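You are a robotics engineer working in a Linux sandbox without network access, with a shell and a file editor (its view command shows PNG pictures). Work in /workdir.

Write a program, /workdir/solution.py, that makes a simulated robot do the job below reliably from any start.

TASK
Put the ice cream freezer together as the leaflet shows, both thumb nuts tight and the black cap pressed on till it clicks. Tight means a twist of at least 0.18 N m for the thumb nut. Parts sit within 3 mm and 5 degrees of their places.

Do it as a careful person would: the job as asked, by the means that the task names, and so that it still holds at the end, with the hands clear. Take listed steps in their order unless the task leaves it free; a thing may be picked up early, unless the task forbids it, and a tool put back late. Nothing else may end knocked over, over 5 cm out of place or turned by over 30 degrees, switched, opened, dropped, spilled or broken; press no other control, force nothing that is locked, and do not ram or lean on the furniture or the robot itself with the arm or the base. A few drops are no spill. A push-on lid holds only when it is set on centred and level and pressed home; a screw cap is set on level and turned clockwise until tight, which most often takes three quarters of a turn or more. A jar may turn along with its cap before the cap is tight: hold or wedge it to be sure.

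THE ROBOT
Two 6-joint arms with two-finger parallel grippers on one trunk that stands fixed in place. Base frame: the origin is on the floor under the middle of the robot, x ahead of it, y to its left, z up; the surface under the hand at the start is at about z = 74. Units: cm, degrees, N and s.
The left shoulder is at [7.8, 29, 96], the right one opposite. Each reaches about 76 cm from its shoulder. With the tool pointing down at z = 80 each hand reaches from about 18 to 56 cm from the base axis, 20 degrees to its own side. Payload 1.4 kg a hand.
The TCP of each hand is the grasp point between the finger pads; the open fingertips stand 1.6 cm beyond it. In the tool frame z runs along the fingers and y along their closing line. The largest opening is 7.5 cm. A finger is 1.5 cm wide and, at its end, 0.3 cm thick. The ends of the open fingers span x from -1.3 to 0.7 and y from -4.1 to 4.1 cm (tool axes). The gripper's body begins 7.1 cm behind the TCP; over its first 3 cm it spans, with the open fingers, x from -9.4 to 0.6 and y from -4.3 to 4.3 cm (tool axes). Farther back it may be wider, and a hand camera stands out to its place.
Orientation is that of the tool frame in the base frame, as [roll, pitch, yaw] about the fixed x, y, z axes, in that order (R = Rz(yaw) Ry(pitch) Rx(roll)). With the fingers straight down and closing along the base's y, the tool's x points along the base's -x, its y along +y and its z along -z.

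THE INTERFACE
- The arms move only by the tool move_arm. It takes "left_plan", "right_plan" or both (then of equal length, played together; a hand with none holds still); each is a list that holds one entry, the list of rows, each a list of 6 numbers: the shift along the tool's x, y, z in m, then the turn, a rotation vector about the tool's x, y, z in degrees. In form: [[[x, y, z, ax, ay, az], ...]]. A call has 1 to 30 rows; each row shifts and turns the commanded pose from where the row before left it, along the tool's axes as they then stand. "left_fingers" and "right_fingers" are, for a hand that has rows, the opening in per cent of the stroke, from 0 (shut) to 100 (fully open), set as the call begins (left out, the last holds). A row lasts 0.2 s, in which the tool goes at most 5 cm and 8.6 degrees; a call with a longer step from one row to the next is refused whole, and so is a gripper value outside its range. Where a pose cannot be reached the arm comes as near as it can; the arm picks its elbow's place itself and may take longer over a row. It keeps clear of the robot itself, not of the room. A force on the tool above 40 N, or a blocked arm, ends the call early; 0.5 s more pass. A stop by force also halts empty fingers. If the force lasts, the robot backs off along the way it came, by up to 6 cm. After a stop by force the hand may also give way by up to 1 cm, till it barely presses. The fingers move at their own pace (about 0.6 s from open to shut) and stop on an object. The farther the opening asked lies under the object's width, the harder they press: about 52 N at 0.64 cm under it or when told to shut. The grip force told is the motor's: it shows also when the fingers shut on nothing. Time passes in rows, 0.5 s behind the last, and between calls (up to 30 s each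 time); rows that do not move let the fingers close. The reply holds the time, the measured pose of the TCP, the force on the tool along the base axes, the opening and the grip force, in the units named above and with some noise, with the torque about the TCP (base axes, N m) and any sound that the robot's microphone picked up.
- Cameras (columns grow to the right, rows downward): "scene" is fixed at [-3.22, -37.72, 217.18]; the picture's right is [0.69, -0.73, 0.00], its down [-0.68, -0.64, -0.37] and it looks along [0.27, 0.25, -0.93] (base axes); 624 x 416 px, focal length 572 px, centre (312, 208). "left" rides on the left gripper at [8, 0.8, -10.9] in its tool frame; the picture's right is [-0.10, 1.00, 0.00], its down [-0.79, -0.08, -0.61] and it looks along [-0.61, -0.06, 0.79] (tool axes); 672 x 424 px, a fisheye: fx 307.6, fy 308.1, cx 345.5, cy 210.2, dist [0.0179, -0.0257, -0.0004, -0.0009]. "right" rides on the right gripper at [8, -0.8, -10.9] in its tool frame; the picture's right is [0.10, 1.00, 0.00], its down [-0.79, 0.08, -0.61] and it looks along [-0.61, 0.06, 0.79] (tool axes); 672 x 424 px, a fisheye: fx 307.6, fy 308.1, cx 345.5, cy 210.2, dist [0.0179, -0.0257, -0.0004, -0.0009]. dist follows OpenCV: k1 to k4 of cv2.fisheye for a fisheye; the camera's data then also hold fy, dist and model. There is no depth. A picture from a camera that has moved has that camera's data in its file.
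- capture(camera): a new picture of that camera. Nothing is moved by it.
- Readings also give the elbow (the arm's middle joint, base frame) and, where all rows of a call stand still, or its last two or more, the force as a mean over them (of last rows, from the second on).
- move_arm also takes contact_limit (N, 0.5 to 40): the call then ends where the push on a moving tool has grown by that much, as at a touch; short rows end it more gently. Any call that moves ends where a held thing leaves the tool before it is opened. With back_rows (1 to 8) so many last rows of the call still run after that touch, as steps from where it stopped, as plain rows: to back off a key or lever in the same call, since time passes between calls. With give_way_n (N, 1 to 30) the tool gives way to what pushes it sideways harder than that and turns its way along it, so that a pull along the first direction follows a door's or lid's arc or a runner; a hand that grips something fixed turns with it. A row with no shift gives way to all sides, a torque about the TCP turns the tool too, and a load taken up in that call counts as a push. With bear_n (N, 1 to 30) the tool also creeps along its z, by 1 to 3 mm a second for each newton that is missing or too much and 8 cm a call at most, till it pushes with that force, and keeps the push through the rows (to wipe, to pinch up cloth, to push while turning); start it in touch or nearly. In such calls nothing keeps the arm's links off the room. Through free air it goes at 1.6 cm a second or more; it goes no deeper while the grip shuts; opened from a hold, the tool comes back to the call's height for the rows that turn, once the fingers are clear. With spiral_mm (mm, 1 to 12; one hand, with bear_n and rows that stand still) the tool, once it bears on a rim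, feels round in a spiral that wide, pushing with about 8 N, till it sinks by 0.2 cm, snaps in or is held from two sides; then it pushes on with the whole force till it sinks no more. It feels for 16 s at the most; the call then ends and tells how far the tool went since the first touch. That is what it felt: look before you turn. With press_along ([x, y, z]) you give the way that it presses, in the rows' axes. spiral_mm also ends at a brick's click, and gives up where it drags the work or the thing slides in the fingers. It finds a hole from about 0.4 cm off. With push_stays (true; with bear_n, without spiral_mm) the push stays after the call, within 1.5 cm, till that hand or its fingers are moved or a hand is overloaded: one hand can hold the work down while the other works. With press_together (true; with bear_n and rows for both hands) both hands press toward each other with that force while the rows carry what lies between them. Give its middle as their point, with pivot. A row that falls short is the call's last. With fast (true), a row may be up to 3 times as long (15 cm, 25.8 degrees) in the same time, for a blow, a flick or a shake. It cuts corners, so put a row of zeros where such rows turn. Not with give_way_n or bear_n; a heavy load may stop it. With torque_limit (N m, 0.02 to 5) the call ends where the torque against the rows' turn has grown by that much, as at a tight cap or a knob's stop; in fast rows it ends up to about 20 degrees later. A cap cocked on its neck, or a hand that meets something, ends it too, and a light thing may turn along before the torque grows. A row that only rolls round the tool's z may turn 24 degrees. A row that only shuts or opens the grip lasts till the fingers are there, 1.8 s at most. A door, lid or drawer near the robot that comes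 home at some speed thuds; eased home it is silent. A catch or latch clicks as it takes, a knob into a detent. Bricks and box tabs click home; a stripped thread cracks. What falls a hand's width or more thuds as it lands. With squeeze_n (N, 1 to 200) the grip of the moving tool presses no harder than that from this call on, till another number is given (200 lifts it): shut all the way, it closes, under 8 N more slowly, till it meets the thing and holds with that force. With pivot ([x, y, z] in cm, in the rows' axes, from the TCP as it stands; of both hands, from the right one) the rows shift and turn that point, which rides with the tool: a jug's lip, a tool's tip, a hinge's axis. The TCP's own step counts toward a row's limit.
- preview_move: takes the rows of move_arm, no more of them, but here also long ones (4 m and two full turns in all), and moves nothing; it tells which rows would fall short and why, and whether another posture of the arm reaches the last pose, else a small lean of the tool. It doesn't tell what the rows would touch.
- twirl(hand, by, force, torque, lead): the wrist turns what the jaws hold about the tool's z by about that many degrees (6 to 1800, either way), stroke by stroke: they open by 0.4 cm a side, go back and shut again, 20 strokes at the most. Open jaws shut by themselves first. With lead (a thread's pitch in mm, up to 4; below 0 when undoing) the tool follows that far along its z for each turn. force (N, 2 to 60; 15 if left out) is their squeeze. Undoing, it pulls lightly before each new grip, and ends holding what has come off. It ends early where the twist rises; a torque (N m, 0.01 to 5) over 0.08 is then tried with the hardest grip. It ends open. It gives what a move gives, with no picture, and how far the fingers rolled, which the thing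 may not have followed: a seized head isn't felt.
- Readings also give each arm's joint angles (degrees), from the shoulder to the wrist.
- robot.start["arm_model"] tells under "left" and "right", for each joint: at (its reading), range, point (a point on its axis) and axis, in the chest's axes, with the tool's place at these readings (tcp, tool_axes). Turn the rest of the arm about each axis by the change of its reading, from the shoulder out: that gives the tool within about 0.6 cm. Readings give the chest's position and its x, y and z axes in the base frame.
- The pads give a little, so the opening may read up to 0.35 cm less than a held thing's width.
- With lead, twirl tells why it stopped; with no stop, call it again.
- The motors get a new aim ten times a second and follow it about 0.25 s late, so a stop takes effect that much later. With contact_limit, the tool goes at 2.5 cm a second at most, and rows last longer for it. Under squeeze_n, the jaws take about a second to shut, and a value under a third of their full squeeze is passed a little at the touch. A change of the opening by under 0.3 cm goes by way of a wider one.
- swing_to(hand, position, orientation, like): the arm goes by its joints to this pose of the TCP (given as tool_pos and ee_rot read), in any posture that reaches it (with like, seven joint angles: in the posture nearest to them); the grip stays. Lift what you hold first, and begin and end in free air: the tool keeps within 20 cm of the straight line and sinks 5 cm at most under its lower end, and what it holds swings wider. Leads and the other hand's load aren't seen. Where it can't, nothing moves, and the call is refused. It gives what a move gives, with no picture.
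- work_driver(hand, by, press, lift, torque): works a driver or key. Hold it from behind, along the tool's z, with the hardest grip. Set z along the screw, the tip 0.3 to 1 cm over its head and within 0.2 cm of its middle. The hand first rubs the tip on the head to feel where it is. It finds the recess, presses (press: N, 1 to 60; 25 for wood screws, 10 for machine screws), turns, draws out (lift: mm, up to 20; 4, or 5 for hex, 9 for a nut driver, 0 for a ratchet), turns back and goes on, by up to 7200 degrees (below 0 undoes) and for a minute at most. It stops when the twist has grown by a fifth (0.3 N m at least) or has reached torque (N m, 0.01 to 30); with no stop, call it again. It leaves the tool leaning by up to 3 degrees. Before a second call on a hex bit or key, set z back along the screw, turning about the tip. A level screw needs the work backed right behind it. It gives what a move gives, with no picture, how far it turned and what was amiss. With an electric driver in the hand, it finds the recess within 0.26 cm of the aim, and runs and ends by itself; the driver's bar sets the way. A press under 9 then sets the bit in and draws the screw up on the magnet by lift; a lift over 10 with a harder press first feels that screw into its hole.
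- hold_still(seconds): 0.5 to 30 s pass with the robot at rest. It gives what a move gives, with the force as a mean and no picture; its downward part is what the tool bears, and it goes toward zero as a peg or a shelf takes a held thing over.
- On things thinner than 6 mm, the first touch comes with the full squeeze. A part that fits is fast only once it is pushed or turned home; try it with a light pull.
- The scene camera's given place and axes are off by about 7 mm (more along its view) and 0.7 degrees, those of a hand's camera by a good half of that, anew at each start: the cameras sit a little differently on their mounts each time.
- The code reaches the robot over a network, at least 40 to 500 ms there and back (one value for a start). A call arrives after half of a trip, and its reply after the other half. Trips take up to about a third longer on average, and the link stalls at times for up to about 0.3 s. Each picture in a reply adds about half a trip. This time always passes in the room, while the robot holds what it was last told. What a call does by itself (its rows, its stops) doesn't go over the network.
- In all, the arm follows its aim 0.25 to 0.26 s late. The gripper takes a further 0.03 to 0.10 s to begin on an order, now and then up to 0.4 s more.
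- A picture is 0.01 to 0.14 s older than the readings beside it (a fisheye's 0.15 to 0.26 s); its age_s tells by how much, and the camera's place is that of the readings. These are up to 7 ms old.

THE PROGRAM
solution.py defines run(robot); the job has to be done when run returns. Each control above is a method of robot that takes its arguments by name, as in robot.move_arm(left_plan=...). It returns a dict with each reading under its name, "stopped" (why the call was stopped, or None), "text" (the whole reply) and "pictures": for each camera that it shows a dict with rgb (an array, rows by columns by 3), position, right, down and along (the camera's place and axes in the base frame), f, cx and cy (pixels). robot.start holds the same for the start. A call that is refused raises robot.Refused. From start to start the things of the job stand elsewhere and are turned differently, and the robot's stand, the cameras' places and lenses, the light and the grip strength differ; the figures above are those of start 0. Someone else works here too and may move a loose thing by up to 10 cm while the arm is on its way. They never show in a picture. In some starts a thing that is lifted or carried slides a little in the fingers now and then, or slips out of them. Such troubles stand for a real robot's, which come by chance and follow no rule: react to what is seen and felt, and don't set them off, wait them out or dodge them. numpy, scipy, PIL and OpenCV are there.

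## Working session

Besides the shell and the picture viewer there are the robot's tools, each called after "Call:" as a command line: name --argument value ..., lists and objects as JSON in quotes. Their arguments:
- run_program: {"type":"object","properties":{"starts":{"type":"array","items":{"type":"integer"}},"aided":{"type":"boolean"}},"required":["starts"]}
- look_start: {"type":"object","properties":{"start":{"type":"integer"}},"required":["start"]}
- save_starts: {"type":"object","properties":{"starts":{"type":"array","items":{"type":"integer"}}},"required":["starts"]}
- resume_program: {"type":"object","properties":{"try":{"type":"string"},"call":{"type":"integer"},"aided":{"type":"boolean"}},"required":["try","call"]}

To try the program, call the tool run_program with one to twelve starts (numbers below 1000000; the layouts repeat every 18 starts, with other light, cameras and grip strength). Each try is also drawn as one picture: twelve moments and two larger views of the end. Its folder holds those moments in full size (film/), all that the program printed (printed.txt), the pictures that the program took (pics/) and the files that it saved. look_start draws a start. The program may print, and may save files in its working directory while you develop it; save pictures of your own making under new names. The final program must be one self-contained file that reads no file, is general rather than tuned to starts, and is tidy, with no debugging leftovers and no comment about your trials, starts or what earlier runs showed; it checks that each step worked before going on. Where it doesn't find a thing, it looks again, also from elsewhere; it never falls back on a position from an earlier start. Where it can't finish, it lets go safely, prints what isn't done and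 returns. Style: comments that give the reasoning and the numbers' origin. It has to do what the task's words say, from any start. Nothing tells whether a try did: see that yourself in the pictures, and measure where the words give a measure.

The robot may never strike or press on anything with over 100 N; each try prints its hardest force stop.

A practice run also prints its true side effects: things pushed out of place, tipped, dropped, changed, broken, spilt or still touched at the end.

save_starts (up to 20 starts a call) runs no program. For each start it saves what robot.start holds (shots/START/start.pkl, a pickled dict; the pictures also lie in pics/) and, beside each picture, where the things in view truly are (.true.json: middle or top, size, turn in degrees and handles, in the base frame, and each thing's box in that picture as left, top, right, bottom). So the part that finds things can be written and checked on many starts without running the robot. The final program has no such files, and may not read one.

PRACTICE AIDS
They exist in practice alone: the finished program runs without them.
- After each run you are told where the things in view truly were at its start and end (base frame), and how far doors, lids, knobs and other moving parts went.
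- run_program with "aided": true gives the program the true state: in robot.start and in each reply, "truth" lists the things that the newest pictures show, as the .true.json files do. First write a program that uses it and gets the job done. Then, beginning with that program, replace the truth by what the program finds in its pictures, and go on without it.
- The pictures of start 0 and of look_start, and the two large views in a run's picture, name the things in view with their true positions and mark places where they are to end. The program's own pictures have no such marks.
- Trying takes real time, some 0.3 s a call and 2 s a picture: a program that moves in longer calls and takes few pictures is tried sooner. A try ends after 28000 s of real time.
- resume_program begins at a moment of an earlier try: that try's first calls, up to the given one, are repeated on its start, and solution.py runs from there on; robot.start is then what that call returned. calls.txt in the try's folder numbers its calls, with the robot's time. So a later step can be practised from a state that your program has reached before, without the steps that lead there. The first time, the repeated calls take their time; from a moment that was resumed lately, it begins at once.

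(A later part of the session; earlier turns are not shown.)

```bash
cd /workdir && sed -n 1,290p src/job.py
```

```text
ORDER = ('canister', 'dasher', 'lid', 'bridge', 'nut', 'nut', 'crank', 'cap')
STATIONS = [(35, 32), (38, -14), (58, 36), (60, -14), (64, 12), (28, 8), (45, 58), (45, -40)]  # points that cover the table
PITCH = 0.1  # cm that a nut sinks in a turn
HOVER = 0.45  # cm over a gate: twice what the hand may be off in height
LIGHT = 12  # N: a grip that turns a free nut, but slips before it can strain the thread


class Job(Planner):
    def __init__(self, robot):
        super().__init__(Rig(robot))
        belief = self.rig.belief
        self.pail, self.steps, self.rest = Part(belief, 'pail'), [Part(belief, name) for name in ORDER], Part(belief, 'rest')
        self.rig.parts = [self.pail, *self.steps, self.rest]

    # Looking

    def begin(self):
        rig, pictures = self.rig, self.rig.robot.start['pictures']
        finder = Finder(rig)
        for arm in rig.arms:
            rig.calibrate(rig.view(arm, pictures))
        for arm in (None, *rig.arms):
            finder.add(rig.view(arm, pictures))
        for arm in rig.arms:
            self.park(arm)
        # Large parts first: they tell where the cameras are, and account for what they hide.
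        self.survey(sorted([self.pail, *self.steps], key=lambda p: -p.mesh.radius), finder)
        if self.named('bridge').seen:
            self.rest.put(self.named('bridge'), pose(-Z * 1.2), doubt((0.2, 0.2, 0.02), (0.1, 0.1, 1)))
            self.rest.pass_to(None)
            self.rest.seen = True

    def survey(self, parts, finder=None):
        """Looks for those of the parts that are not known, from more and more places."""
        rig, fresh, finder = self.rig, finder is not None, finder or Finder(self.rig)
        stations = [] if fresh else [np.r_[p.middle()[:2], TABLE + 2] for p in parts if not p.seen for _ in range(2)][:4]
        near, asked = len(stations), []
        stations += [np.array([x, y, TABLE + 2]) for x, y in STATIONS]
        arms = [None] if fresh else [None, *rig.arms]
        for turn in range(len(stations) + 6):
            for arm in arms:
                finder.add(rig.view(arm))
            for part in parts:
                if not part.seen:
                    finder.find(part, part.kind.rests[:1 if fresh and turn < 6 else None], 24 if turn <= near and not fresh else np.inf,
                                [] if fresh else self.landings(part))
            print('  survey', turn, 'missing', [p.name for p in parts if not p.seen])  # dev
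            for view in finder.views[-len(arms):]: note(rig, view, {})  # dev
            if all(part.seen for part in parts):
                return
            hunches = [(score, point) for score, part, point in finder.hunches if not part.seen and all(np.linalg.norm(point - p) > 4 for p in asked)]
            if hunches and len(asked) < 6:
                asked.append(max(hunches, key=lambda h: h[0])[1])
                stations.insert(0, asked[-1])
            if not stations:
                return
            arm, T = self.lookout(stations.pop(0), [view.camera.pose()[:3, 3] for view in finder.views])
            arms = [None, arm] if arm else []
            if arm:
                self.travel(arm, T, fingers=7.5)

    def landings(self, part):
        """Where a part that was lost over its place may have come down: on that, or caught just above."""
        if not (self.pail.seen and part.kind.gates and self.misfit(part)[0] < 3):
            return []
        seat = min(self.seats(part)[0], key=lambda T: gap(T, part.pose())[1])
        return [shifted(seat, Z * above) for above in (0.3, 1.4)]

    def look(self, arm, *parts):
        """Takes a picture and takes in the pail, the bridge on it and these parts. Tells whether the last of them was seen.
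        A loose part that should be in plain view and is not has been moved, and counts as lost."""
        view = self.rig.view(arm)
        landmarks = [self.pail] + [p for p in self.steps if p.home and p.name == 'bridge']
        fits = {part: self.rig.sight(view, part, self.jumps(part)) for part in dict.fromkeys((*landmarks, *parts)) if part.seen}
        note(self.rig, view, fits)  # dev
        for part, fit in fits.items():
            if part.holder is None and not fit.good and fit.support < 0.5 and fit.share > 0.45 and fit.count > 20:
                part.seen = False
        if not self.pail.seen:
            raise Trouble('the pail is not where it was')
        return bool(parts) and parts[-1].seen and fits[parts[-1]].good

    def jumps(self, part):
        """Covariances of the sudden moves that a part may make. Between the pads it slides and swings
        in their plane; standing, it is pushed over the table; on the pail it shifts or drops within its play."""
        if isinstance(part.holder, Arm):
            axes, sizes = pose(part.grip.point, part.local[:3, :3].T), [doubt((k, 0.1 * k, k), (3 * k, 10 * k, 5 * k)) for k in (0.15, 0.6)]
        elif part.home:
            axes, sizes = np.eye(4), [] if self.named('bridge').home else [doubt((0.1, 0.1, 0.02), (0.7, 0.7, 5))]
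        elif part.holder:
            axes, sizes = np.eye(4), [doubt((0.1, 0.1, k), (4 * k, 4 * k, 8)) for k in (0.3, 0.8)]
        else:
            axes, sizes = pose(part.mesh.middle, part.local[:3, :3].T), [doubt((0.3, 0.3, 0.02), (0.3, 0.3, 3))]
        return [adjoint(axes) * size @ (adjoint(axes) * size).T for size in sizes]

    def misfit(self, part):
        """How far the part lies beside its place and above it (cm), and by how much it is tilted."""
        T = inv(self.pail.pose()) @ part.pose()
        return np.hypot(T[0, 3] - part.stud, T[1, 3]), T[2, 3] - part.kind.seat, tilt_of(T)

    # Moving

    def check(self, arm):
        """Makes sure that the last move went through, and that what was held still is."""
        part, halted = self.held(arm), arm.halted
        if halted:
            arm.send([arm.aim] * 3)
        if part and arm.width < max(0.12, part.grip.width - 0.8):
            part.pass_to(None)
            part.seen = False
            raise Trouble('the %s left the fingers' % part.name)
        if halted:
            raise Trouble('the %s arm was stopped: %s' % (arm.side, halted))

    def travel(self, arm, goal, **options):
        self.park(self.rig.other(arm))
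        arm.follow(sum(self.route(arm, goal), []), **options)
        self.check(arm)

    def park(self, arm):
        """Swings the arm out to its side, clear of the other's work and of the scene camera's view."""
        goal = arm.chain.forward(np.array([48 * np.sign(arm.chain.base[1]) * arm.chain.axes[0, 2], 0, 85, 80, 90, 0]))
        if gap(arm.pose(), goal)[0] > 6:
            arm.follow(sum(self.route(arm, goal), []))
            self.check(arm)

    def steer(self, arm, T, tolerance):
        for _ in range(3):
            if gap(arm.pose(), T)[0] > tolerance:
                arm.glide(T, pace=1.2)
                self.check(arm)

    def shift(self, arm, by):
        """Moves the hand straight by so much, or as far as the arm goes."""
        shares = [share for share in np.linspace(1, 0.1, 10) if arm.slack(shifted(arm.pose(), by * share)) > 0]
        if shares:
            arm.glide(shifted(arm.pose(), by * shares[0]), pace=1.2, free=False)
            self.check(arm)

    def grasp(self, part, hold):
        arm, grip = hold.arm, hold.grip.moved(inv(part.pose()) @ hold.tool)
        print('PICK', part.name, arm.side, f'cost {hold.cost:.1f} lean {180 - tilt_of(hold.tool):.0f}', hold.tool[:3, 3])  # dev

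        def before(far):
            return part.pose() @ grip.tool @ pose(-Z * far)

        # The hand waits with its fingertips over the part's top, for the part may have been moved.
        top = apply(part.pose(), part.mesh.points)[:, 2].max()
        far = np.clip((top + 1.5 - hold.tool[2, 3]) / max(0.5, -hold.tool[2, 2]) + 1.6, 3, 9)
        while far > 1 and (arm.slack(before(far)) < 2 or hand_room(before(far), grip.width + 3, self.obstacles(part)) < 0.6):
            far -= 0.5
        self.park(self.rig.other(arm))
        arm.follow(self.route(arm, before(far))[0], fingers=min(7.5, grip.width + 3))
        self.check(arm)
        loose = [p for p in self.steps if p.seen and p.holder is None]
        self.look(arm, *loose)
        if not all(p.seen for p in loose):
            raise Trouble('the %s is not where it was' % next(p.name for p in loose if not p.seen))
        self.travel(arm, before(far))
        if not self.look(arm, part):
            part.seen = False
            raise Trouble('the %s is not where it was' % part.name)
        arm.glide(before(1.0), pace=1.2, fingers=grip.width + 2)
        self.check(arm)
        self.look(arm, part)
        if not part.seen:
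            raise Trouble('the %s is not where it was' % part.name)
        self.steer(arm, before(0), 0.13)
        show(arm, 'at grip', before(0))  # dev
        arm.jaws(0)
        part.pass_to(arm)
        part.grip = grip
        # The closing jaws centre the part between them.
        part.loosen(doubt((0.1, 0.3, 0.06), (1.5, 1.5, 3)), pose(apply(part.pose(), grip.point), arm.pose()[:3, :3]))
        part.local = shifted(part.local, -Y * apply(part.local, grip.point)[1])
        self.check(arm)

    def pick(self, part, hold):
        arm, seated = hold.arm, part.holder is not None
        self.grasp(part, hold)
        was = part.local  # dev
        self.shift(arm, Z * (max(0.5, part.kind.lift() - self.misfit(part)[1]) if seated else 2.5))
        self.look(arm, part)
        show(arm, 'lifted'); print('   in hand moved', p6(inv(was) @ part.local))  # dev

    def release(self, part, arm, holder):
        """Lets go of the part and draws the hand back. Tells whether the part is then seen."""
        arm.ease()
        part.pass_to(holder)
        part.loosen(doubt((0.08, 0.08, 0.15), 1))
        arm.jaws(part.grip.width + 1.2)
        self.shift(arm, unit(0.5 * Z - arm.pose()[:3, 2]) * 3.5)
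        return self.look(arm, part)

    def set_down(self, part):
        """Sets the held part down on a free spot of the table."""
        arm = part.holder
        put = self.relay(part, [Hold(0, arm, part.grip.moved(inv(part.local)), None)], self.finishes(part))
        if put is None:
            raise Trouble('there is no room to set the %s down' % part.name)
        goal = put.tool @ part.local
        print('SET DOWN', part.name, p6(goal), f'cost {put.cost:.1f} lean {180 - tilt_of(put.tool):.0f}')  # dev
        self.travel(arm, shifted(put.tool, Z * 2.5))
        self.look(arm, *[p for p in self.steps if p.seen and p.holder is None], part)
        arm.glide(shifted(goal, Z * 0.8) @ inv(part.local), shifted(goal, -Z * 0.3) @ inv(part.local), pace=0.5, free=False)
        self.check(arm)
        self.leave(part)

    def leave(self, part):
        """Lets go of a part that touches the table, where it falls into the nearest of its rests."""
        arm, kind = part.holder, part.kind
        arm.ease()
        middle, T = part.middle(), part.pose()
        rest = min((R @ S for R in kind.rests for S in kind.alike), key=lambda R: np.linalg.norm(R[2, :3] - T[2, :3]) + 0.1 * abs(R[2, 3] - T[2, 3]))
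        arm.jaws(part.grip.width + 2)
        part.put(None, upright([*middle[:2], 0], yaw_of(T @ inv(rest))) @ rest, np.zeros(6))
        part.loosen(doubt((0.4, 0.4, 0.03), (0.2, 0.2, 5) if rest[2, 2] > 0.9 else 4), pose(middle))
        self.shift(arm, -arm.pose()[:3, 2] * 4.5)
        part.seen = self.look(arm, part)

    def make_way(self, part):
        """Slides the pail aside where the part lies close behind it, no farther than need be."""
        for far in () if self.takes(part) else (4,) if self.takes(part, 0.4) else (4, 8, 12):
            if way := self.way_for(part, far):
                by, hold = way
                print('MAKE WAY', by)  # dev
                self.grasp(self.pail, hold)
                aim = goal = shifted(hold.arm.pose(), by)
                for _ in range(4):  # the soft arm stays behind by the pail's friction, so it is led on
                    hold.arm.glide(shifted(aim, Z * 0.3), pace=0.6, free=False)
                    self.check(hold.arm)
                    lag = (goal - hold.arm.pose())[:3, 3] * [1, 1, 0]
                    show(hold.arm, 'slid', goal); truth(self.rig, 'pail')  # dev
                    aim = shifted(aim, lag)
                    if lag @ unit(by) < 0.6:
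                        break
                return self.leave(self.pail)

    # Fitting

    def over(self, part, home, gate, up):
        """The part's pose, level and turned as at home (pail's axes), in line with the gate and up cm over it."""
        guide = self.named(gate[0])
        point = apply(guide.pose(), [*home[:2, 3], gate[1]] if guide is self.pail else Z * gate[1])
        return pose(point + Z * up, (self.pail.pose() @ home)[:3, :3])

    def align(self, part, home, gate, aside):
        """Brings the part in line with the gate, just over it."""
        arm, play = part.holder, gate[2]
        for attempt in range(5):
            self.look(arm, self.named(gate[0]), part)
            T = shifted(self.over(part, home, gate, HOVER), aside)
            off = part.pose()[:3, 3] - T[:3, 3]
            print('   gate', *gate[:2], 'off', off, rotvec(part.pose() @ inv(T)), 'F', arm.force)  # dev
            if np.hypot(*off[:2]) < play + 0.02 * attempt and off[2] < max(0.4, 3 * play) or attempt == 4:
                break
            if off[2] < -HOVER - 0.2:  # it may be beside the gate
                self.shift(arm, -Z * off[2])
            arm.glide(T @ inv(part.local), pace=1.2)
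            self.check(arm)

    def descend(self, arm, T):
        """Goes down to T in short steps, and no farther once the hand stays behind. The arm is soft: a
        centimetre of command beyond a touch presses with some 5 N, and slides the hand outward."""
        drop = arm.pose()[2, 3] - T[2, 3]
        for up in np.linspace(drop, 0, int(max(0, drop) / 0.6) + 2)[1:]:
            arm.glide(shifted(T, Z * up), free=False)
            self.check(arm)
            if arm.pose()[2, 3] - T[2, 3] - up > 0.6:
                break

    def wiggle(self, part, T, reach):
        """Lets the part sink slowly past T, where it was caught, while it goes to and fro in all directions:
        only in the first light touch does it slide freely. The crank is also rocked, to find the square."""
        arm, rock = part.holder, Z * 5 * (part.name == 'crank')
        poses = [shifted(T, heading(300 * t) * reach * np.sin(12 * np.pi * t) + Z * (0.3 - 0.9 * t)) for t in np.arange(1, 61) / 60]
        arm.glide(*(turned(U, rock * np.sin(np.radians(24 * i)), U[:3, 3]) @ inv(part.local) for i, U in enumerate(poses)), free=False)
        self.check(arm)

    def sink(self, part, home, gate, aside, depth, within):
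        """Lets the part down through the gate, aiming at that depth over its seat. Tells whether it got
        within so much of the seat. Where it is caught it is wiggled, for as long as that takes it deeper."""
        arm, kind, caught = part.holder, part.kind, np.inf

        def at(height):
            return shifted(self.over(part, home, gate, height - kind.level(gate)), aside)

        def lies():
            self.look(arm, part)
            print('   sunk', np.array(self.misfit(part)), 'F', arm.force); truth(self.rig, part.name)  # dev
```

```bash
cd /workdir && sed -n 290,570p src/job.py
```

```text
            print('   sunk', np.array(self.misfit(part)), 'F', arm.force); truth(self.rig, part.name)  # dev
            return self.misfit(part)[:2]

        for _ in range(3):
            self.descend(arm, at(depth) @ inv(part.local))
            beside, height = lies()
            if height < within or height > caught - 0.2 or beside > 1.0 + gate[2]:
                break
            caught = height
            self.wiggle(part, at(caught), 0.4 if caught > kind.level(kind.gates[0]) - 0.3 else 0.6)
            beside, height = lies()
            print('     wiggled from', caught, 'to', height)  # dev
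            if height > max(within, caught - 0.2):
                break
        return height < within and beside < 0.6 + gate[2]

    def lower(self, part, home):
        """Takes the part through its gates to its seat, and tells whether it got there. The pictures may be
        off by as much as a gate has play, so each new dip goes a little farther to one side or another."""
        kind = part.kind
        within = {'nut': 0.72, 'cap': 0.5}.get(part.name, 0.2)  # a nut's thread takes 0.6 cm up, the cap's catch 0.3 cm
        stops = [(kind.level(gate) + HOVER, kind.level(gate) + HOVER + 0.6) for gate in kind.gates[1:]] + [(within - 0.6, within)]
        for attempt in range(7):
            aside = heading(137.5 * attempt) * 0.03 * attempt  # the golden angle spreads the dips evenly
            for gate, stop in zip(kind.gates, stops):
                if gate is kind.gates[-1] or self.misfit(part)[1] > stop[1]:
                    self.align(part, home, gate, aside)
                    if not self.sink(part, home, gate, aside, *stop):
                        break
            else:
                return True
        return False

    def fit(self, part, hold):
        """Takes the held part to its place and lets go. The cap is pressed on first, and a nut started."""
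        arm, kind = hold.arm, part.kind
        home = inv(self.pail.pose()) @ hold.tool @ part.local
        self.travel(arm, shifted(hold.tool, Z * kind.lift()))
        self.rig.heard = ''
        dump(self, part.name + '_over')  # dev
        if not self.lower(part, home) and (self.misfit(part)[1] > kind.lift() - 1.3 or self.misfit(part)[0] > 0.6):  # let go, it would fall
            raise Trouble('the %s does not go on' % part.name)
        if part.name == 'cap':
            self.press(part)
        if part.name == 'nut':
            self.start(part)
        part.seen = self.release(part, arm, self.pail) or self.inspect(part)
        print('   released', part.name, np.array(self.misfit(part)), part.seen, part.fast); truth(self.rig, part.name)  # dev

    def in_place(self, part, above=0.3):
        """Whether the part sits no higher than that. Once down it is held in line by what it sits on,
        to about 0.1 cm, so the wider bound to the side only allows for the pictures' error."""
        aside, height, tilt = self.misfit(part)
        # The crank droops by 8 degrees on its square until the cap holds it.
        return part.seen and part.holder is self.pail and aside < 0.5 and -0.4 < height < above and tilt < (12 if part.name == 'crank' else 5)

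    def settle(self):
        """Each new part shifts those under it within their play, about 0.1 cm, and mostly out of sight: the
        lid pulls the dasher in line with itself, and so does the bridge, which then keeps it there."""
        canister, dasher, lid, bridge = self.steps[:4]
        for part in (canister, lid, bridge):
            if part.home:
                part.loosen(doubt((0.05, 0.05, 0.01), (0.1, 0.1, 0.3)))
        if lid.home:
            guide = bridge if bridge.home else lid
            yaw = yaw_of(inv(guide.pose()) @ dasher.pose())
            dasher.put(guide, upright(Z * (dasher.kind.seat - guide.kind.seat), yaw), doubt((0.06, 0.06, 0.04), (0.1, 0.1, 4)))

    def inspect(self, part):
        """Looks at a part on the pail from above, from up to two places. Tells whether it is there."""
        eyes = []
        for _ in range(2):
            arm, T = self.lookout(apply(part.pose(), part.mesh.middle + Z * part.mesh.half[2]), eyes)
            if arm:
                self.travel(arm, T, fingers=7.5)
                eyes.append(arm.camera.pose()[:3, 3])
                if self.look(arm, part):
                    return True
        return False

    def press(self, cap):
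        """Presses the held cap harder and harder till it clicks, which takes about 10 N."""
        arm = cap.holder
        for force in (8, 12, 16, 21, 27):
            if not self.clicked():
                T = pose([*apply(self.named('dasher').pose(), Z * 15)[:2], cap.pose()[2, 3] - 0.15], cap.pose()[:3, :3])
                arm.glide(T @ inv(cap.local), push=force, free=False, rest=3)
                print('   press', force, np.array(self.misfit(cap)), 'F', arm.force, self.rig.heard); truth(self.rig, 'cap')  # dev
                if not self.clicked():
                    self.check(arm)
        cap.fast = self.clicked()

    def clicked(self):
        return 'snap' in self.rig.heard or 'click' in self.rig.heard

    # Nuts

    def sweep(self, nut, arm, grip):
        """The widest range of yaws (clockwise end, other end) through which the grip can turn the nut.
        The elbow stays well bent: a stretched arm sags, and would drag the pail along."""
        yaws, obstacles = np.arange(0, 720, 10), self.obstacles(nut, self.named('bridge'))
        tools = np.array([self.pail.pose() @ upright([nut.stud, 0, nut.kind.seat + 0.3], yaw) @ grip.tool for yaw in yaws[:36]])
        q, slack = arm.posture(tools)
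        free = [s > 13 and abs(angle - 90) < 50 and hand_room(T, grip.width + 1, obstacles) > 0.7 for T, s, angle in zip(tools, slack, q[:, 4])] * 2
        runs = [(yaws[i], yaws[i] + 10 * (free[i:] + [False]).index(False) - 10) for i in range(36) if free[i]]
        low, high = max(runs, key=lambda r: r[1] - r[0], default=(0, 0))
        spare = max(0, high - low - 170) / 2
        return low + spare, high - spare

    def on_nut(self, nut, grip, yaw):
        """The tool's pose on the nut, at that yaw about the stud."""
        return self.pail.pose() @ upright([nut.stud, 0, nut.local[2, 3]], yaw) @ grip.tool

    def turn(self, nut, arm, grip, first, last, step=8, **options):
        """Turns the hand about the stud. Gives the yaw that it has got to and the torque that it bears."""
        yaws = np.linspace(first, last, int(abs(last - first) / step) + 2)[1:]
        arm.follow([arm.joints_for(self.on_nut(nut, grip, yaw)) for yaw in yaws], **options)
        yaw = yaw_of(inv(self.pail.pose()) @ arm.pose() @ inv(grip.tool))
        torque = arm.torque + np.cross((arm.pose()[:3, 3] - nut.pose()[:3, 3]) / 100, arm.force)
        return (first + last) / 2 + wrap(yaw - (first + last) / 2), torque[2]

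    def start(self, nut):
        """Gives the nut its first part of a turn before it is let go, where the grip allows that."""
        arm, grip = nut.holder, nut.grip.moved(inv(nut.local))
        low, high = self.sweep(nut, arm, grip)
        yaw = low + (yaw_of(inv(self.pail.pose()) @ nut.pose()) - low) % 360
        print('   start', low, high, yaw)  # dev
        if yaw < high + 25:
            nut.pass_to(self.pail)
            reached = self.turn(nut, arm, grip, yaw, low, free=False, squeeze_n=LIGHT)[0]
            self.turned_by(nut, reached - yaw)

    def turned_by(self, nut, angle):
        nut.local = nut.local @ upright(Z * PITCH * angle / 360, angle)
        nut.loosen(doubt((0.02, 0.02, 0.04), (0.5, 0.5, 8)))

    def screw(self, nut):
        """Runs the nut down its stud stroke by stroke and tightens it, with the hand that has the
        longest stroke for the least lean. Tells whether the thread has taken."""
        sweeps = {(arm, grip): self.sweep(nut, arm, grip) for arm in self.rig.arms for grip in nut.kind.grips if grip.final and grip.lean in range(0, 57, 8)}
        arm, grip = max(sweeps, key=lambda k: min(160, sweeps[k][1] - sweeps[k][0]) - k[1].lean)
        low, high = sweeps[arm, grip]
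        print('SCREW', arm.side, grip.lean, low, high)  # dev
        if high - low < 30:
            raise Trouble('no hand can turn the nut')
        yaw = (low + high) / 2
        self.travel(arm, self.on_nut(nut, grip, yaw) @ pose(-Z * 3), fingers=grip.width + 1.4)
        self.look(arm, nut)
        arm.glide(self.on_nut(nut, grip, yaw), pace=1.2)
        drags, heights, bearing, nut.fast = [], [], False, False
        for _ in range(45):
            self.turn(nut, arm, grip, yaw, high)
            self.check(arm)
            if not self.look(arm, nut) and not self.look(arm, nut) or not self.in_place(nut, 1.0):
                nut.seen = False
                raise Trouble('the nut is not on its stud')
            heights.append(self.misfit(nut)[1])
            print('   stroke', len(heights), np.array(self.misfit(nut)), 'drags', np.array(drags[-3:]), bearing, 'off', arm.pose()[:3, 3] - self.on_nut(nut, grip, high)[:3, 3]); truth(self.rig, 'nut')  # dev
            # Two turns that do not take it down by a quarter of their due show that the thread has not taken.
            back = int(720 / (high - low)) + 1
            if len(heights) > back and heights[-1] > 0.45 and heights[-1 - back] - heights[-1] < 0.05:
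                break
            self.steer(arm, self.on_nut(nut, grip, high), 0.33)
            self.turn(nut, arm, grip, high, high, fingers=0, squeeze_n=LIGHT, rest=5, free=False)
            yaw = high
            if not bearing:
                # Near the bridge a low limit stops the nut gently when it comes to bear.
                yaw, torque = self.turn(nut, arm, grip, high, low, free=False, squeeze_n=LIGHT, **{'torque_limit': 0.12} if heights[-1] < 0.3 else {})
                bearing = bool(arm.halted) and heights[-1] < 0.3
                drags += [torque] * (not arm.halted)
                print('     turned to', f'{yaw:.0f} torque {torque:.2f}', arm.force)  # dev
            if bearing and yaw - low > 30:
                yaw, load = self.tighten(nut, arm, grip, yaw, low, np.median(drags[-5:] or [0.1]))
                bearing = load > 0.1
            self.turned_by(nut, yaw - high)
            arm.ease()
            arm.jaws(grip.width + 1.2)
            if nut.fast:
                break
        self.shift(arm, unit(0.5 * Z - arm.pose()[:3, 2]) * 3.5)
        nut.seen = self.look(arm, nut) or self.inspect(nut)
        return self.misfit(nut)[1] < 0.45

    def tighten(self, nut, arm, grip, yaw, low, drag):
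        """Turns on with the full grip in small steps; gives the yaw reached and the last load. On a seated nut
        the torque grows by 0.013 N m a degree, and its reading is good to 0.05 N m once the joints' drag is
        taken off. So 0.3 N m twice running is well over the 0.18 asked, and 32 easy degrees mean a false alarm."""
        arm.jaws(0)
        aim, loads = yaw, [0]
        while aim > low and not nut.fast and arm.width > grip.width - 0.5 and (len(loads) < 5 or max(loads[-2:]) > 0.1):
            step = 4 if loads[-1] > 0.1 else 8
            yaw, torque = self.turn(nut, arm, grip, aim, aim - step, 2, free=False, rest=3)
            aim -= step
            loads.append(torque - drag)
            print('     tighten', f'{aim:.0f} {yaw:.1f} {loads[-1]:.2f}', arm.force); truth(self.rig, 'nut')  # dev
            nut.fast = (min(loads[-2:]) > 0.3 or loads[-1] > 0.5) and arm.width > grip.width - 0.5
            if not nut.fast and arm.width > grip.width - 0.5:
                self.check(arm)
        return yaw, loads[-1]

    # The whole job

    def choose_stud(self, nut):
        """Of the free studs, the one that the nut gets to more easily."""
        costs = {}
        for nut.stud in {STUD, -STUD} - {p.stud for p in self.steps if p.home}:
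            costs[nut.stud] = min((hold.cost for hold in self.finishes(nut).values()), default=np.inf)
        nut.stud = min(costs, key=costs.get)

    def advance(self, part, patient):
        """Takes the part one stage nearer home, from whatever state things are in. patient: whether a poor
        hold is still to be bettered by setting the part down."""
        if part.name == 'nut' and not part.stud:
            self.choose_stud(part)
        if part.name == 'nut' and self.in_place(part, 1.0) and self.screw(part):
            return
        direct = True
        if part.holder is None:
            self.make_way(part)
        if not isinstance(part.holder, Arm):
            hold, direct = self.plan(part, patient)
            self.pick(part, hold)
            truth(self.rig, part.name)  # dev
        hold = direct and self.at_seat(part, part.holder, part.grip.moved(inv(part.local)), sure=0.3)
        if hold:
            print('FIT', part.name, f'cost {hold.cost:.1f} lean {180 - tilt_of(hold.tool):.0f}')  # dev
            self.fit(part, hold)
        else:
            self.set_down(part)

    def back_off(self):
        """After a step has failed: a part that is partly on is drawn straight off, and a hand that grips
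        something fixed lets go, so that the next move drags nothing along."""
        for arm in self.rig.arms:
            part = self.held(arm)
            if part is self.pail:
                self.leave(part)
            elif part and part.fast:
                self.release(part, arm, self.pail)
            elif part and self.misfit(part)[0] < 4:
                self.shift(arm, Z * max(0, part.kind.lift() - self.misfit(part)[1]))
            elif not part and arm.grip > 4:
                arm.ease()
                arm.jaws(arm.width + 1.2)

    def install(self, part):
        """Works on the part till it is home, or gives up. Tells which."""
        for attempt in range(14):
            try:
                if attempt:
                    self.back_off()
                lost = [p for p in (self.pail, *self.steps) if not p.seen and (p in (self.pail, part) or not p.missed)]
                if lost:
                    self.survey(lost)
                for p in lost:
                    p.missed = 0 if p.seen else p.missed + 1
                if part.missed > 2 or self.pail.missed > 2:
                    break
                part.home = self.in_place(part) and (part.fast or part.name not in ('nut', 'cap'))
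                if part.home:
                    self.settle()
                    break
                if part.seen and self.pail.seen:
                    self.advance(part, attempt < 8)
            except Trouble as trouble:
                print(trouble)
        dump(self, part.name + str(self.steps.index(part)))  # dev
        return part.home

    def finish(self):
        """Sets down what is still held and takes both arms out of the way."""
        for step in [self.back_off, *(partial(self.set_down, p) for p in self.steps if isinstance(p.holder, Arm)),
                     *(partial(self.park, arm) for arm in self.rig.arms)]:
            try:
                step()
            except Trouble as trouble:
                print(trouble)
```

```bash
cd /workdir && cat src/kinds.py src/find.py src/parts.py src/devbase.py src/ecommon.py src/m1.py
```

```text
LEANS = range(-16, 57, 8)


class Grip:
    """A way to pinch a part. point: the middle of what the pads cover, in the part's axes; overlap: how
    far they cover it. The fingers lean from the part's axis by lean, in the way of yaw, and by cant to
    the side. final: whether the part sits surely enough in this grip to be set in its place."""

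    def __init__(self, point, width, overlap, yaw, lean, cant, cost, final):
        self.point, self.width, self.final = np.array(point, float), width, final and abs(lean) <= 56
        self.cost, self.lean = cost + (cant / 5) ** 2, lean
        R = rot(heading(yaw) * cant) @ hand_down(yaw, lean)
        # A finger widens to one side, which shifts the middle of a deep overlap.
        middle = R @ [0.1 - 0.25 * overlap * np.cos(np.radians(lean)) ** 2 * (overlap > 1.5), 0, 1.6 - overlap / 2]
        # Leaning fingertips go no deeper than straight ones.
        tips = np.array([(0.655, 0, 1.6), (-0.58, 0, 1.6)]) @ R[2] - middle[2]
        back = min(0, tips.min() + overlap / 2) + max(0, tips.max() - overlap / 2)
        self.tool = pose(self.point - middle - Z * back, R)

    def moved(self, tool):
        """This grip with the tool at another pose on the part."""
        grip = copy(self)
        grip.tool, grip.point = tool, apply(tool @ inv(self.tool), self.point)
        return grip


def grips(points, width, overlap, yaws=(0,), leans=LEANS, cants=(0,), cost=0.0, final=True):
    return [Grip(point, width, overlap, yaw, lean, cant, cost, final) for point in points for yaw in yaws for lean in leans for cant in cants]


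class Kind:
    """A sort of part.

    paint: the colour that it is looked for by. turns: how many yaws of it are alike. downs: its sides,
    other than the bottom, on which it can lie. seat: its height in the pail when home. gates: what it
    meets on its way down and must be in line with, as (part, height on that, play in cm)."""

    def __init__(self, mesh, paint, turns, downs=(), grips=(), seat=0.0, gates=()):
        self.mesh, self.paint, self.turns, self.grips, self.seat, self.gates = mesh, paint, turns, grips, seat, gates
        self.alike = np.array([upright((0, 0, 0), 360 * i / turns) for i in range(turns)])
        self.rests = []
        for down in (-Z, *downs):
            axis = unit(np.cross(down, -Z)) if abs(down[2]) < 1 else Y
            self.rests.append(self.on_table(pose(R=rot(axis * np.degrees(np.arccos(-unit(down)[2]))))))

    def level(self, gate):
        """How far over its seat the part meets the gate."""
        return KINDS[gate[0]].seat + gate[1] - self.seat

    def lift(self):
        """How far over its seat the part is clear of everything."""
        return self.level(self.gates[0]) + 1.0

    def on_table(self, T):
        """The part turned as at T, touching the table, with its middle over the origin."""
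        return shifted(T, np.r_[-apply(T, self.mesh.middle)[:2], TABLE - apply(T, self.mesh.points)[:, 2].min()])

    def yaws(self, rest, step):
        """The different yaws of the part in that rest, so close that none of it moves by over step cm."""
        standing = abs(rest[2, 2]) > 0.9
        period = 360 / self.turns if standing else 360
        count = np.radians(period) * np.linalg.norm(apply(rest, self.mesh.points)[:, :2], axis=1).max() / step
        return np.linspace(0, period, 1 if standing and self.turns >= 12 else int(count) + 1, endpoint=False)


ROUND = 24
KINDS = {
    'pail': Kind(PAIL, 'green', 2, [], [
        g for a in np.arange(33.75, 150, 22.5) for g in grips([heading(a) * 7.95 + Z * 12.1], 0.9, 1.8, (a - 90, a + 90), range(-48, 49, 8), final=False)]),
    'bridge': Kind(BRIDGE, 'red', 2, [], [
        *(g for x in (-4.5, -2.8, 0, 3.4, 4.5) for g in grips([(x, 0, 0.3)], 3.04, 1.2, cants=(0, -7, 7, -14, 14), cost=abs(x) / 4)),
        *(g for x in (-4.5, 0, 4.5) for g in grips([(x, 0, 0.55)], 3.04, 0.66, cants=(0, -7, 7), cost=2 + abs(x) / 4))],
        EAR, [('dasher', 15.8, 0.12), ('pail', STUD_TOP, 0.07)]),
    # Wider than the jaws open, so it is taken by its wall.
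    'canister': Kind(CANISTER, 'tin', ROUND, [X], grips([(0, -3.85, 10.2), (0, 3.85, 10.2)], 0.5, 2.0, leans=range(-56, 57, 4)),
                     FLOOR, [('pail', RIM, 0.8), ('pail', 2.4, 0.08)]),
    'lid': Kind(LID, 'tin', ROUND, [], grips([(0, 0, 1.72)], 3.2, 1.2), FLOOR + 11.2 - 0.6, [('dasher', 15.8, 0.1), ('canister', 11.2, 0.08)]),
    'dasher': Kind(DASHER, 'wood', 4, [X + Y], [
        *grips([(0, 0, 12.4)], 1.0, 2.4, (0, 15, 30, 60, 75)), *grips([(0, 0, 12.4)], 1.0, 2.4, (45,), range(-128, 129, 4))],
        FLOOR + 0.4, [('canister', 11.2, 0.1)]),
    'crank': Kind(CRANK, 'red', 1, [Y, -Y], [
        *grips([(0, 0, 0.72)], 2.2, 1.0, cants=(0, -7, 7)), *grips([(0, 0, 0.72)], 2.2, 1.0, (180,), cants=(0, -7, 7), cost=0.7),
        *grips([(5.79, 0, 3.5)], 2.15, 1.5, (0, 30, 60, 120, 150, 180, 210, 240, 300, 330), cost=1, final=False),
        *grips([(5.79, 0, 3.5)], 2.15, 1.5, (90, 270), range(-136, 137, 4), cost=1, final=False)],
        15.25, [('dasher', 15.8, 0.08)]),
    'nut': Kind(NUT, 'brass', 12, [heading(15), Z], [
        *grips([(0, 0, 0.97)], 2.7, 1.05, (15,), range(-112, 113, 4)), *grips([(0, 0, 0.8)], 2.7, 0.85, (15,), range(116, 245, 4))],
        EAR + 0.8, [('pail', STUD_TOP, 0.06)]),
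    'cap': Kind(CAP, 'black', ROUND, [X], grips([(0, 0, 0.9)], 1.9, 1.2, leans=range(-136, 137, 4)), 16.45, [('dasher', 15.8, 0.06)]),
    'rest': Kind(REST, 'wood', 2),
}
KINDS['bridge'].rests.insert(0, shifted(KINDS['bridge'].rests[0], Z * 1.2))  # on its wooden rest


class Part(Thing):
    """seen: whether its pose is known. missed: how many searches in a row have not found it. fast: whether
    it has clicked or been turned tight. home: whether its step is done."""

    def __init__(self, belief, name):
        self.kind, self.grip, self.stud, self.missed = KINDS[name], None, 0.0, 0
        self.seen = self.fast = self.home = False
        super().__init__(belief, name, self.kind.mesh)

    def middle(self):
        return apply(self.pose(), self.mesh.middle)
STANDING = doubt((2, 2, 0.02), (0.15, 0.15, 10))
FALLEN = doubt((2, 2, 0.1), (4, 4, 10))
SEATED = doubt((0.2, 0.2, 0.6), (4, 4, 10))


class Finder:
    """Finds parts on the table. The leaflet's drawings and the walls can pass for a part in one picture,
    so a part counts as found only when pictures from two different places agree on it."""

    def __init__(self, rig):
        self.rig, self.views, self.leads, self.hunches = rig, [], {}, []

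    def add(self, view):
        """Takes a view in; the parts already known tell where its camera is."""
        self.views.append(self.rig.kept(view))
        for part in self.rig.parts:
            if part.seen and part.holder is None:
                self.rig.sight(view, part)

    def find(self, part, rests, radius, seats=()):
        """Tries the likeliest places on the table within radius of where the part last was, and these
        poses on the pail."""
        rig, leads, last = self.rig, [], part.pose()
        for view in self.views:
            C, key = inv(view.camera.pose()), (view, part.name, len(rests), radius)
            if key not in self.leads:
                known = [(p.mesh, C @ p.pose()) for p in rig.parts if p.seen and p.holder is not part]
                self.leads[key] = [(score, C @ T) for score, T in sightings(view, part.kind, rests, known, last[:3, 3], radius)]
            leads += [(score, view, inv(C) @ T) for score, T in self.leads[key]]
        saved, best, done = rig.belief.saved(), (0, None), []
        for score, source, T in sorted(leads, key=lambda t: -t[0])[:12] + [(1, None, T) for T in seats]:
            if score < 0.6 * best[0] or any(gap(T, U)[0] < 1 and abs(T[2, 2] - U[2, 2]) < 0.5 for U in done):
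                continue
            if source:
                self.lay(part, source, T, rests, last)
            else:
                part.put(rig.parts[0], inv(rig.parts[0].pose()) @ T, SEATED)
            merit = self.test(part, source)
            print('     try', part.name, f'{score:.2f}', source and self.views.index(source), p6(T), '->', f'{merit:.2f}', np.array(self.marks))  # dev
            if merit > 0:
                done.append(part.pose())
            if merit > best[0]:
                best = merit, rig.belief.saved()
            rig.belief.restore(saved)
        if best[1]:
            rig.belief.restore(best[1])
            part.seen = True

    def lay(self, part, source, T, rests, last):
        """Supposes the part where the source shows it. That camera may have been put right since, so
        the part is laid back on the table."""
        rest = min(rests, key=lambda R: np.linalg.norm(R[2, :3] - T[2, :3]) + 0.1 * abs(R[2, 3] - T[2, 3]))
        eye, middle = source.camera.pose()[:3, 3], apply(T, part.mesh.middle)
        middle = eye + (middle - eye) * (apply(rest, part.mesh.middle)[2] - eye[2]) / (middle[2] - eye[2])
        T, standing = upright([*middle[:2], 0], yaw_of(T @ inv(rest))) @ rest, abs(rest[2, 2]) > 0.9
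        part.put(None, min(T @ part.kind.alike, key=lambda U: gap(U, last)[1]) if standing else T, np.zeros(6))
        part.loosen(STANDING if standing and (part.name != 'bridge' or len(rests) == 1) else FALLEN, pose(middle))

    def test(self, part, source):
        """How well the views agree with the part as supposed, or 0."""
        agree, against = [], 0
        self.marks = []  # dev
        for view in sorted(self.views[::-1], key=lambda v: v is not source):
            fit = self.rig.sight(view, part)
            self.marks.append(fit.support * (fit.share > 0.4))  # dev
            if view is source and not fit.good:
                return 0
            if fit.share > 0.4 and fit.count >= 12:
                against += not fit.good
                if fit.good and fit.support > 0.7:
                    agree.append((fit.support, view.camera.pose()[:3, 3]))
        taken = source and any(np.linalg.norm(p.middle() - part.middle()) < 0.8 * min(p.mesh.half.max(), part.mesh.half.max())
                               for p in self.rig.parts if p.seen and p.kind.grips and p.holder is None)
        if taken or len(agree) <= against:
            return 0
        # Of a real part, over 80 per cent of the outline lies on edges; of a look-alike, under 70.
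        merit = max(((a + b) / 2 for a, p in agree for b, q in agree if np.linalg.norm(p - q) > 5), default=0)
        if merit > 0.79:
            return (merit + np.mean([a for a, _ in agree])) / 2
        self.hunches.append((max(a for a, _ in agree), part, part.middle()))
        return 0
TABLE = 74.0


def mark(radius, height, paint, sides=16, phase=0.0, at=(0, 0, 0)):
    """The mouth of a hole in a level face."""
    return lathe([(radius + 0.03, height + 0.003, paint), (radius, height + 0.003, 'hole'), (0, height + 0.003, 'hole')], sides, phase, at)


def around(pieces, count):
    return [placed(piece, upright((0, 0, 0), 360 * i / count)) for i in range(count) for piece in pieces]


# The parts, measured from close pictures. Each has its origin under its axis and z up.
FLOOR, RIM, EAR, STUD, STUD_TOP = 1.2, 13.0, 14.3, 9.9, 15.9
PAIL = Mesh(
    lathe([(0, 0, 'green'), (7.6, 0, 'green'), (7.75, 1.92, 'hoop'), (7.82, 2.82, 'green'), (8.37, 9.96, 'hoop'),
           (8.44, 10.87, 'green'), (8.61, RIM, 'green'), (7.7, RIM, 'green'), (6.77, FLOOR, 'wood'), (0, FLOOR, 'wood')], 16),
    lathe([(5, FLOOR, 'iron'), (5, 2.3, 'iron'), (4.08, 2.3, 'iron'), (4.08, FLOOR, 'iron')], 32),
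    *around([solid([(x, y, z) for y in (-1.3, 1.3) for x, z in ((8.3, EAR), (11.3, EAR), (11.3, 13.48), (8.27, 9.47))], 'iron'),
             lathe([(0.28, EAR, 'tin'), (0.28, 15.82, 'tin'), (0.2, STUD_TOP, 'tin'), (0, STUD_TOP, 'tin')], 12, at=(STUD, 0, 0))], 2))
CANISTER = Mesh(lathe([(0, 0, 'mirror'), (4, 0, 'mirror'), (4, 11.19, 'mirror'), (3.7, 11.19, 'tin'), (3.7, 0.4, 'tin'), (0, 0.4, 'tin')], 40))
DASHER = Mesh(
    lathe([(0, 0.1, 'iron'), (0.5, 0.1, 'iron'), (0.5, 13.65, 'iron'), (0, 13.65, 'iron')], 16),
    block((-0.345, 0.345), (-0.345, 0.345), (13.65, 14.83), 'iron'),
    lathe([(0.27, 14.83, 'iron'), (0.27, 15.68, 'iron'), (0.17, 15.8, 'iron'), (0, 15.8, 'iron')], 12),
    *around([block((2.62, 3.47), (-0.275, 0.275), (0.9, 9.26), 'wood'), block((0.3, 3.4), (-0.225, 0.225), (0, 0.88), 'iron'),
             block((0.3, 2.62), (-0.16, 0.16), (4.38, 5.08), 'iron'), block((0.3, 2.62), (-0.16, 0.16), (8.39, 9.09), 'iron')], 4))
LID = Mesh(lathe([(0, 0, 'tin'), (3.6, 0, 'tin'), (3.6, 0.58, 'tin'), (4.26, 0.58, 'tin'), (4.26, 0.84, 'tin'), (1.6, 0.84, 'tin'),
                  (1.6, 2.3, 'tin'), (0.57, 2.3, 'hole'), (0, 2.3, 'hole')], 40))
BRIDGE = Mesh(block((-11.28, 11.28), (-1.51, 1.51), (0, 0.76), 'red'), mark(0.59, 0.76, 'red'),
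              *around([mark(0.38, 0.76, 'red', at=(STUD, 0, 0)), block((-7, 7), (1.45, 1.51), (0.76, 0.86), 'red')], 2))
REST = Mesh(block((-7, 7), (-0.6, 0.6), (0, 0.5), 'wood'), *around([block((6, 7), (-2.5, 2.5), (0, 1.2), 'wood')], 2))
CRANK = Mesh(
    block((-1.1, 1.1), (-1.1, 1.1), (0, 1.2), 'red'), mark(0.555, 1.2, 'red', 4, 45), block((1.1, 6.73), (-0.66, 0.66), (0.04, 0.63), 'red'),
    lathe([(0.57, 0.63, 'wood'), (0.81, 2, 'wood'), (1.085, 3.35, 'wood'), (0.95, 4.6, 'wood'), (0.77, 4.92, 'wood'), (0, 4.92, 'wood')], 20, at=(5.79, 0, 0)))
NUT = Mesh(lathe([(0, 0, 'hole'), (0.36, 0, 'brass'), (0.85, 0, 'brass'), (0.85, 0.4, 'brass'), (1.4, 0.4, 'brass'), (1.4, 1.49, 'brass'),
                  (0.32, 1.49, 'hole'), (0, 1.49, 'hole')], 12))
CAP = Mesh(lathe([(0, 0, 'black'), (0.94, 0, 'black'), (0.935, 1.1, 'black'), (0.85, 1.5, 'black'), (0.42, 1.78, 'black'), (0, 1.8, 'black')]))


def finger_pieces(width, tip=1.25):
    """The two fingers at this opening, in tool axes: cross-sections measured from the hand's camera."""
    sections = ((-7.2, 0.3, 2.42, -9.2, 1), (-5.4, 0.3, 2.42, -6.4, 1), (-1.42, 0.08, 0.75, -2.9, 0.65), (tip, 0, 0.27, -0.58, 0.27))
    return [loft([[(x, side * (width / 2 + y), z) for x, y in ((0.655, inner), (0.655, outer), (back, back_outer), (back, inner))[::side]]
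                  for z, inner, outer, back, back_outer in sections], 'black') for side in (-1, 1)]


PALM = block((-9.4, 0.7), (-5, 5), (-11, -6.6), 'black')
WRIST = [lathe([(0, -24, 'black'), (3.3, -24, 'black'), (3.3, -11, 'black'), (0, -11, 'black')], 8, at=(-4.4, 0, 0)),
         block((6.8, 10.4), (-2.2, 2.2), (-13.4, -9.9), 'black'), block((-1.5, 7), (-1.2, 1.2), (-12.6, -11.2), 'black')]
import pickle,time,os,traceback,glob
np.set_printoptions(precision=2,suppress=True,linewidth=190)
class Recorder:
    def __init__(s,robot): s.r=robot;s.start=robot.start;s.Refused=robot.Refused;s.log=[('start',{},robot.start)];s.n=0
    def __getattr__(s,name):
        def f(**kw):
            s.n+=1
            try: r=getattr(s.r,name)(**kw)
            except s.Refused as e: s.log.append((name,kw,str(e)));print('REFUSED',name,e);raise
            s.log.append((name,kw,r));s.last=r
            if name!='capture':
                known=('stopped','text','time','pictures','truth','chest position','chest axes')
                extra={k:v for k,v in r.items() if k not in known and not k.startswith(('left_','right_')) and 'joints allow' not in k}
                if extra or r.get('stopped'): print('   #',s.n,name,r.get('stopped'),extra)
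            return r
        return f
    def save(s):
        out=[]
        for n,k,r in s.log:
            if isinstance(r,dict) and r.get('pictures'):
                r=dict(r,pictures={c:dict(p,rgb=cv2.imencode('.png',p['rgb'])[1]) for c,p in r['pictures'].items()})
            out.append((n,k,r))
        pickle.dump(out,open('log.pkl','wb'))
def run_dir(run,start='*'): return glob.glob(f'/workdir/runs/{int(run):03d}_start{start}')[0] if start!='*' else glob.glob(f'/workdir/runs/{int(run):03d}_*')[0]
def load_log(run,start='*'):
    L=pickle.load(open(run_dir(run,start)+'/log.pkl','rb'))
    for n,k,r in L:
        if isinstance(r,dict):
            for p in (r.get('pictures') or {}).values(): p['rgb']=cv2.imdecode(p['rgb'],1)
    return L
class Replay:
    class Refused(Exception): pass
    def __init__(s,run,start='*'): s.log=load_log(run,start);s.start=s.log[0][2];s.n=0
    def __getattr__(s,name):
        def f(**kw):
            s.n+=1
            if s.n>=len(s.log): raise SystemExit('end of log')
            n,k,r=s.log[s.n]
            if n!=name or k.get('camera')!=kw.get('camera'): raise SystemExit(f'replay differs at {s.n}: {n} {k.get("camera")} vs {name} {kw.get("camera")}')
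            if isinstance(r,str): raise s.Refused(r)
            s.last=r;return r
        return f
    def save(s): pass
TN={'pail':'freezer pail','canister':'cream canister','dasher':'dasher','lid':'canister lid','bridge':'bridge','crank':'crank','nut':'thumb nut','cap':'crank cap'}
def true_poses(things,name):
    out=[]
    for t in things:
        if t['name']==TN[name]:
            T=upright([*t['centre'][:2],t['foot_top_z'][0]],t['yaw'])
            out.append(T@pose([-2.9,0,0]) if name=='crank' else T)
    return out
def all_truth(start):
    import json
    T={}
    for c in ['scene','left','right']:
        for t in json.load(open(f'/workdir/shots/{start%18}/pics/000_{c}.true.json'))['things']: T[(t['name'],tuple(t['centre']))]=t
    return list(T.values())
def start_no(): return int(os.getcwd().split('start')[-1].split('_')[0])
def p6(T): return np.r_[T[:3,3],rotvec(T)]
def overlay(rig,view,things=None,k=2):
    im=cv2.resize(view.rgb[:,:,::-1],None,fx=k,fy=k,interpolation=cv2.INTER_CUBIC)
    for t in things or rig.parts:
        if not getattr(t,'seen',True): continue
        try: o=Outline(view,t.mesh,inv(view.camera.pose())@t.pose(),rig.hiders(view,t))
        except Exception: continue
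        for p in o.pixels: cv2.circle(im,tuple(np.round(((p+.5)*k-.5)*4).astype(int)),3,(0,255,255),-1,cv2.LINE_AA,2)
    return im
def note(rig,v,fits):
    side=v.arm.side if v.arm else 'scene'
    if fits: print('  see',rig.robot.n,side,', '.join(f'{t.name}{"" if f.good else "!!"} {f.count}:{f.support:.2f}/{f.surprise:.1f}{"J" if f.leapt else ""}' for t,f in fits.items() if f.count))
    cv2.imwrite(f'o{rig.robot.n:03d}_{side}.jpg',overlay(rig,v))
def show(A,t='',T=None):
    print(t,A.side,'#',A.rig.robot.n,'true',A.pose()[:3,3],'' if T is None else f'err {A.pose()[:3,3]-T[:3,3]} {rotvec(A.pose()@inv(T))}','F',A.force,A.torque,'w',A.width,A.grip)
def truth(rig,*names):
    t=rig.robot.last.get('truth') or []
    if isinstance(t,dict): t=t.get('things',[])
    for x in t:
        if any(TN[n]==x['name'] for n in names): print('      truth',*[v for k,v in x.items() if k not in('size','box')])
KEEP=('errors','play','q','aim','bias','way','mount','local','holder','stud','seen','home','fast','missed','grip','width')
def dump(job,tag):
    rig=job.rig;M=rig.belief.members
    def enc(v):
        if any(v is x for x in M): return ('ref',M.index(v))
        return ('grip',vars(v)) if isinstance(v,Grip) else v
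    pickle.dump(dict(P=rig.belief.P,members=[{k:enc(v) for k,v in vars(m).items() if k in KEEP} for m in M],n=rig.robot.n,tables=rig.tables,start=getattr(job,'start0',None) or {k:v for k,v in rig.robot.start.items()}),open(f'state_{tag}.pkl','wb'));print('=== state',tag,'at call',rig.robot.n)
def restore(robot,run,tag,start='*'):
    st=pickle.load(open(f'{run_dir(run,start)}/state_{tag}.pkl','rb'))
    now=robot.start;robot.start=st['start'];job=Job(robot);job.start0=st['start'];rig=job.rig;M=rig.belief.members
    while len(M)<len(st['members']): Thing(rig.belief,'x',None)
    def dec(v):
        if isinstance(v,tuple) and v[0]=='ref': return M[v[1]]
        if isinstance(v,tuple) and v[0]=='grip': g=Grip.__new__(Grip);vars(g).update(v[1]);return g
        return v
    for m,k in zip(M,st['members']):
        for a,v in k.items(): setattr(m,a,dec(v))
    rig.belief.P=st['P'];robot.n=st['n'];rig.tables=st['tables'];robot.last=now
    for A in rig.arms: A.width=None;A.read(now)
    return job
def run(robot):
    import sys
    rec=Recorder(robot);out=sys.stdout;sys.stdout=open('dbg.txt','w',buffering=1)
    try: main(rec,start_no())
    except Exception: traceback.print_exc(file=out);traceback.print_exc(file=sys.stdout)
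    finally: rec.save();sys.stdout=out
def main(robot,start):
    job=Job(robot);job.begin();dump(job,'begun')
    all(job.install(p) for p in job.steps)
    job.finish()
    print('DONE',[(p.name,p.home) for p in job.steps])
```

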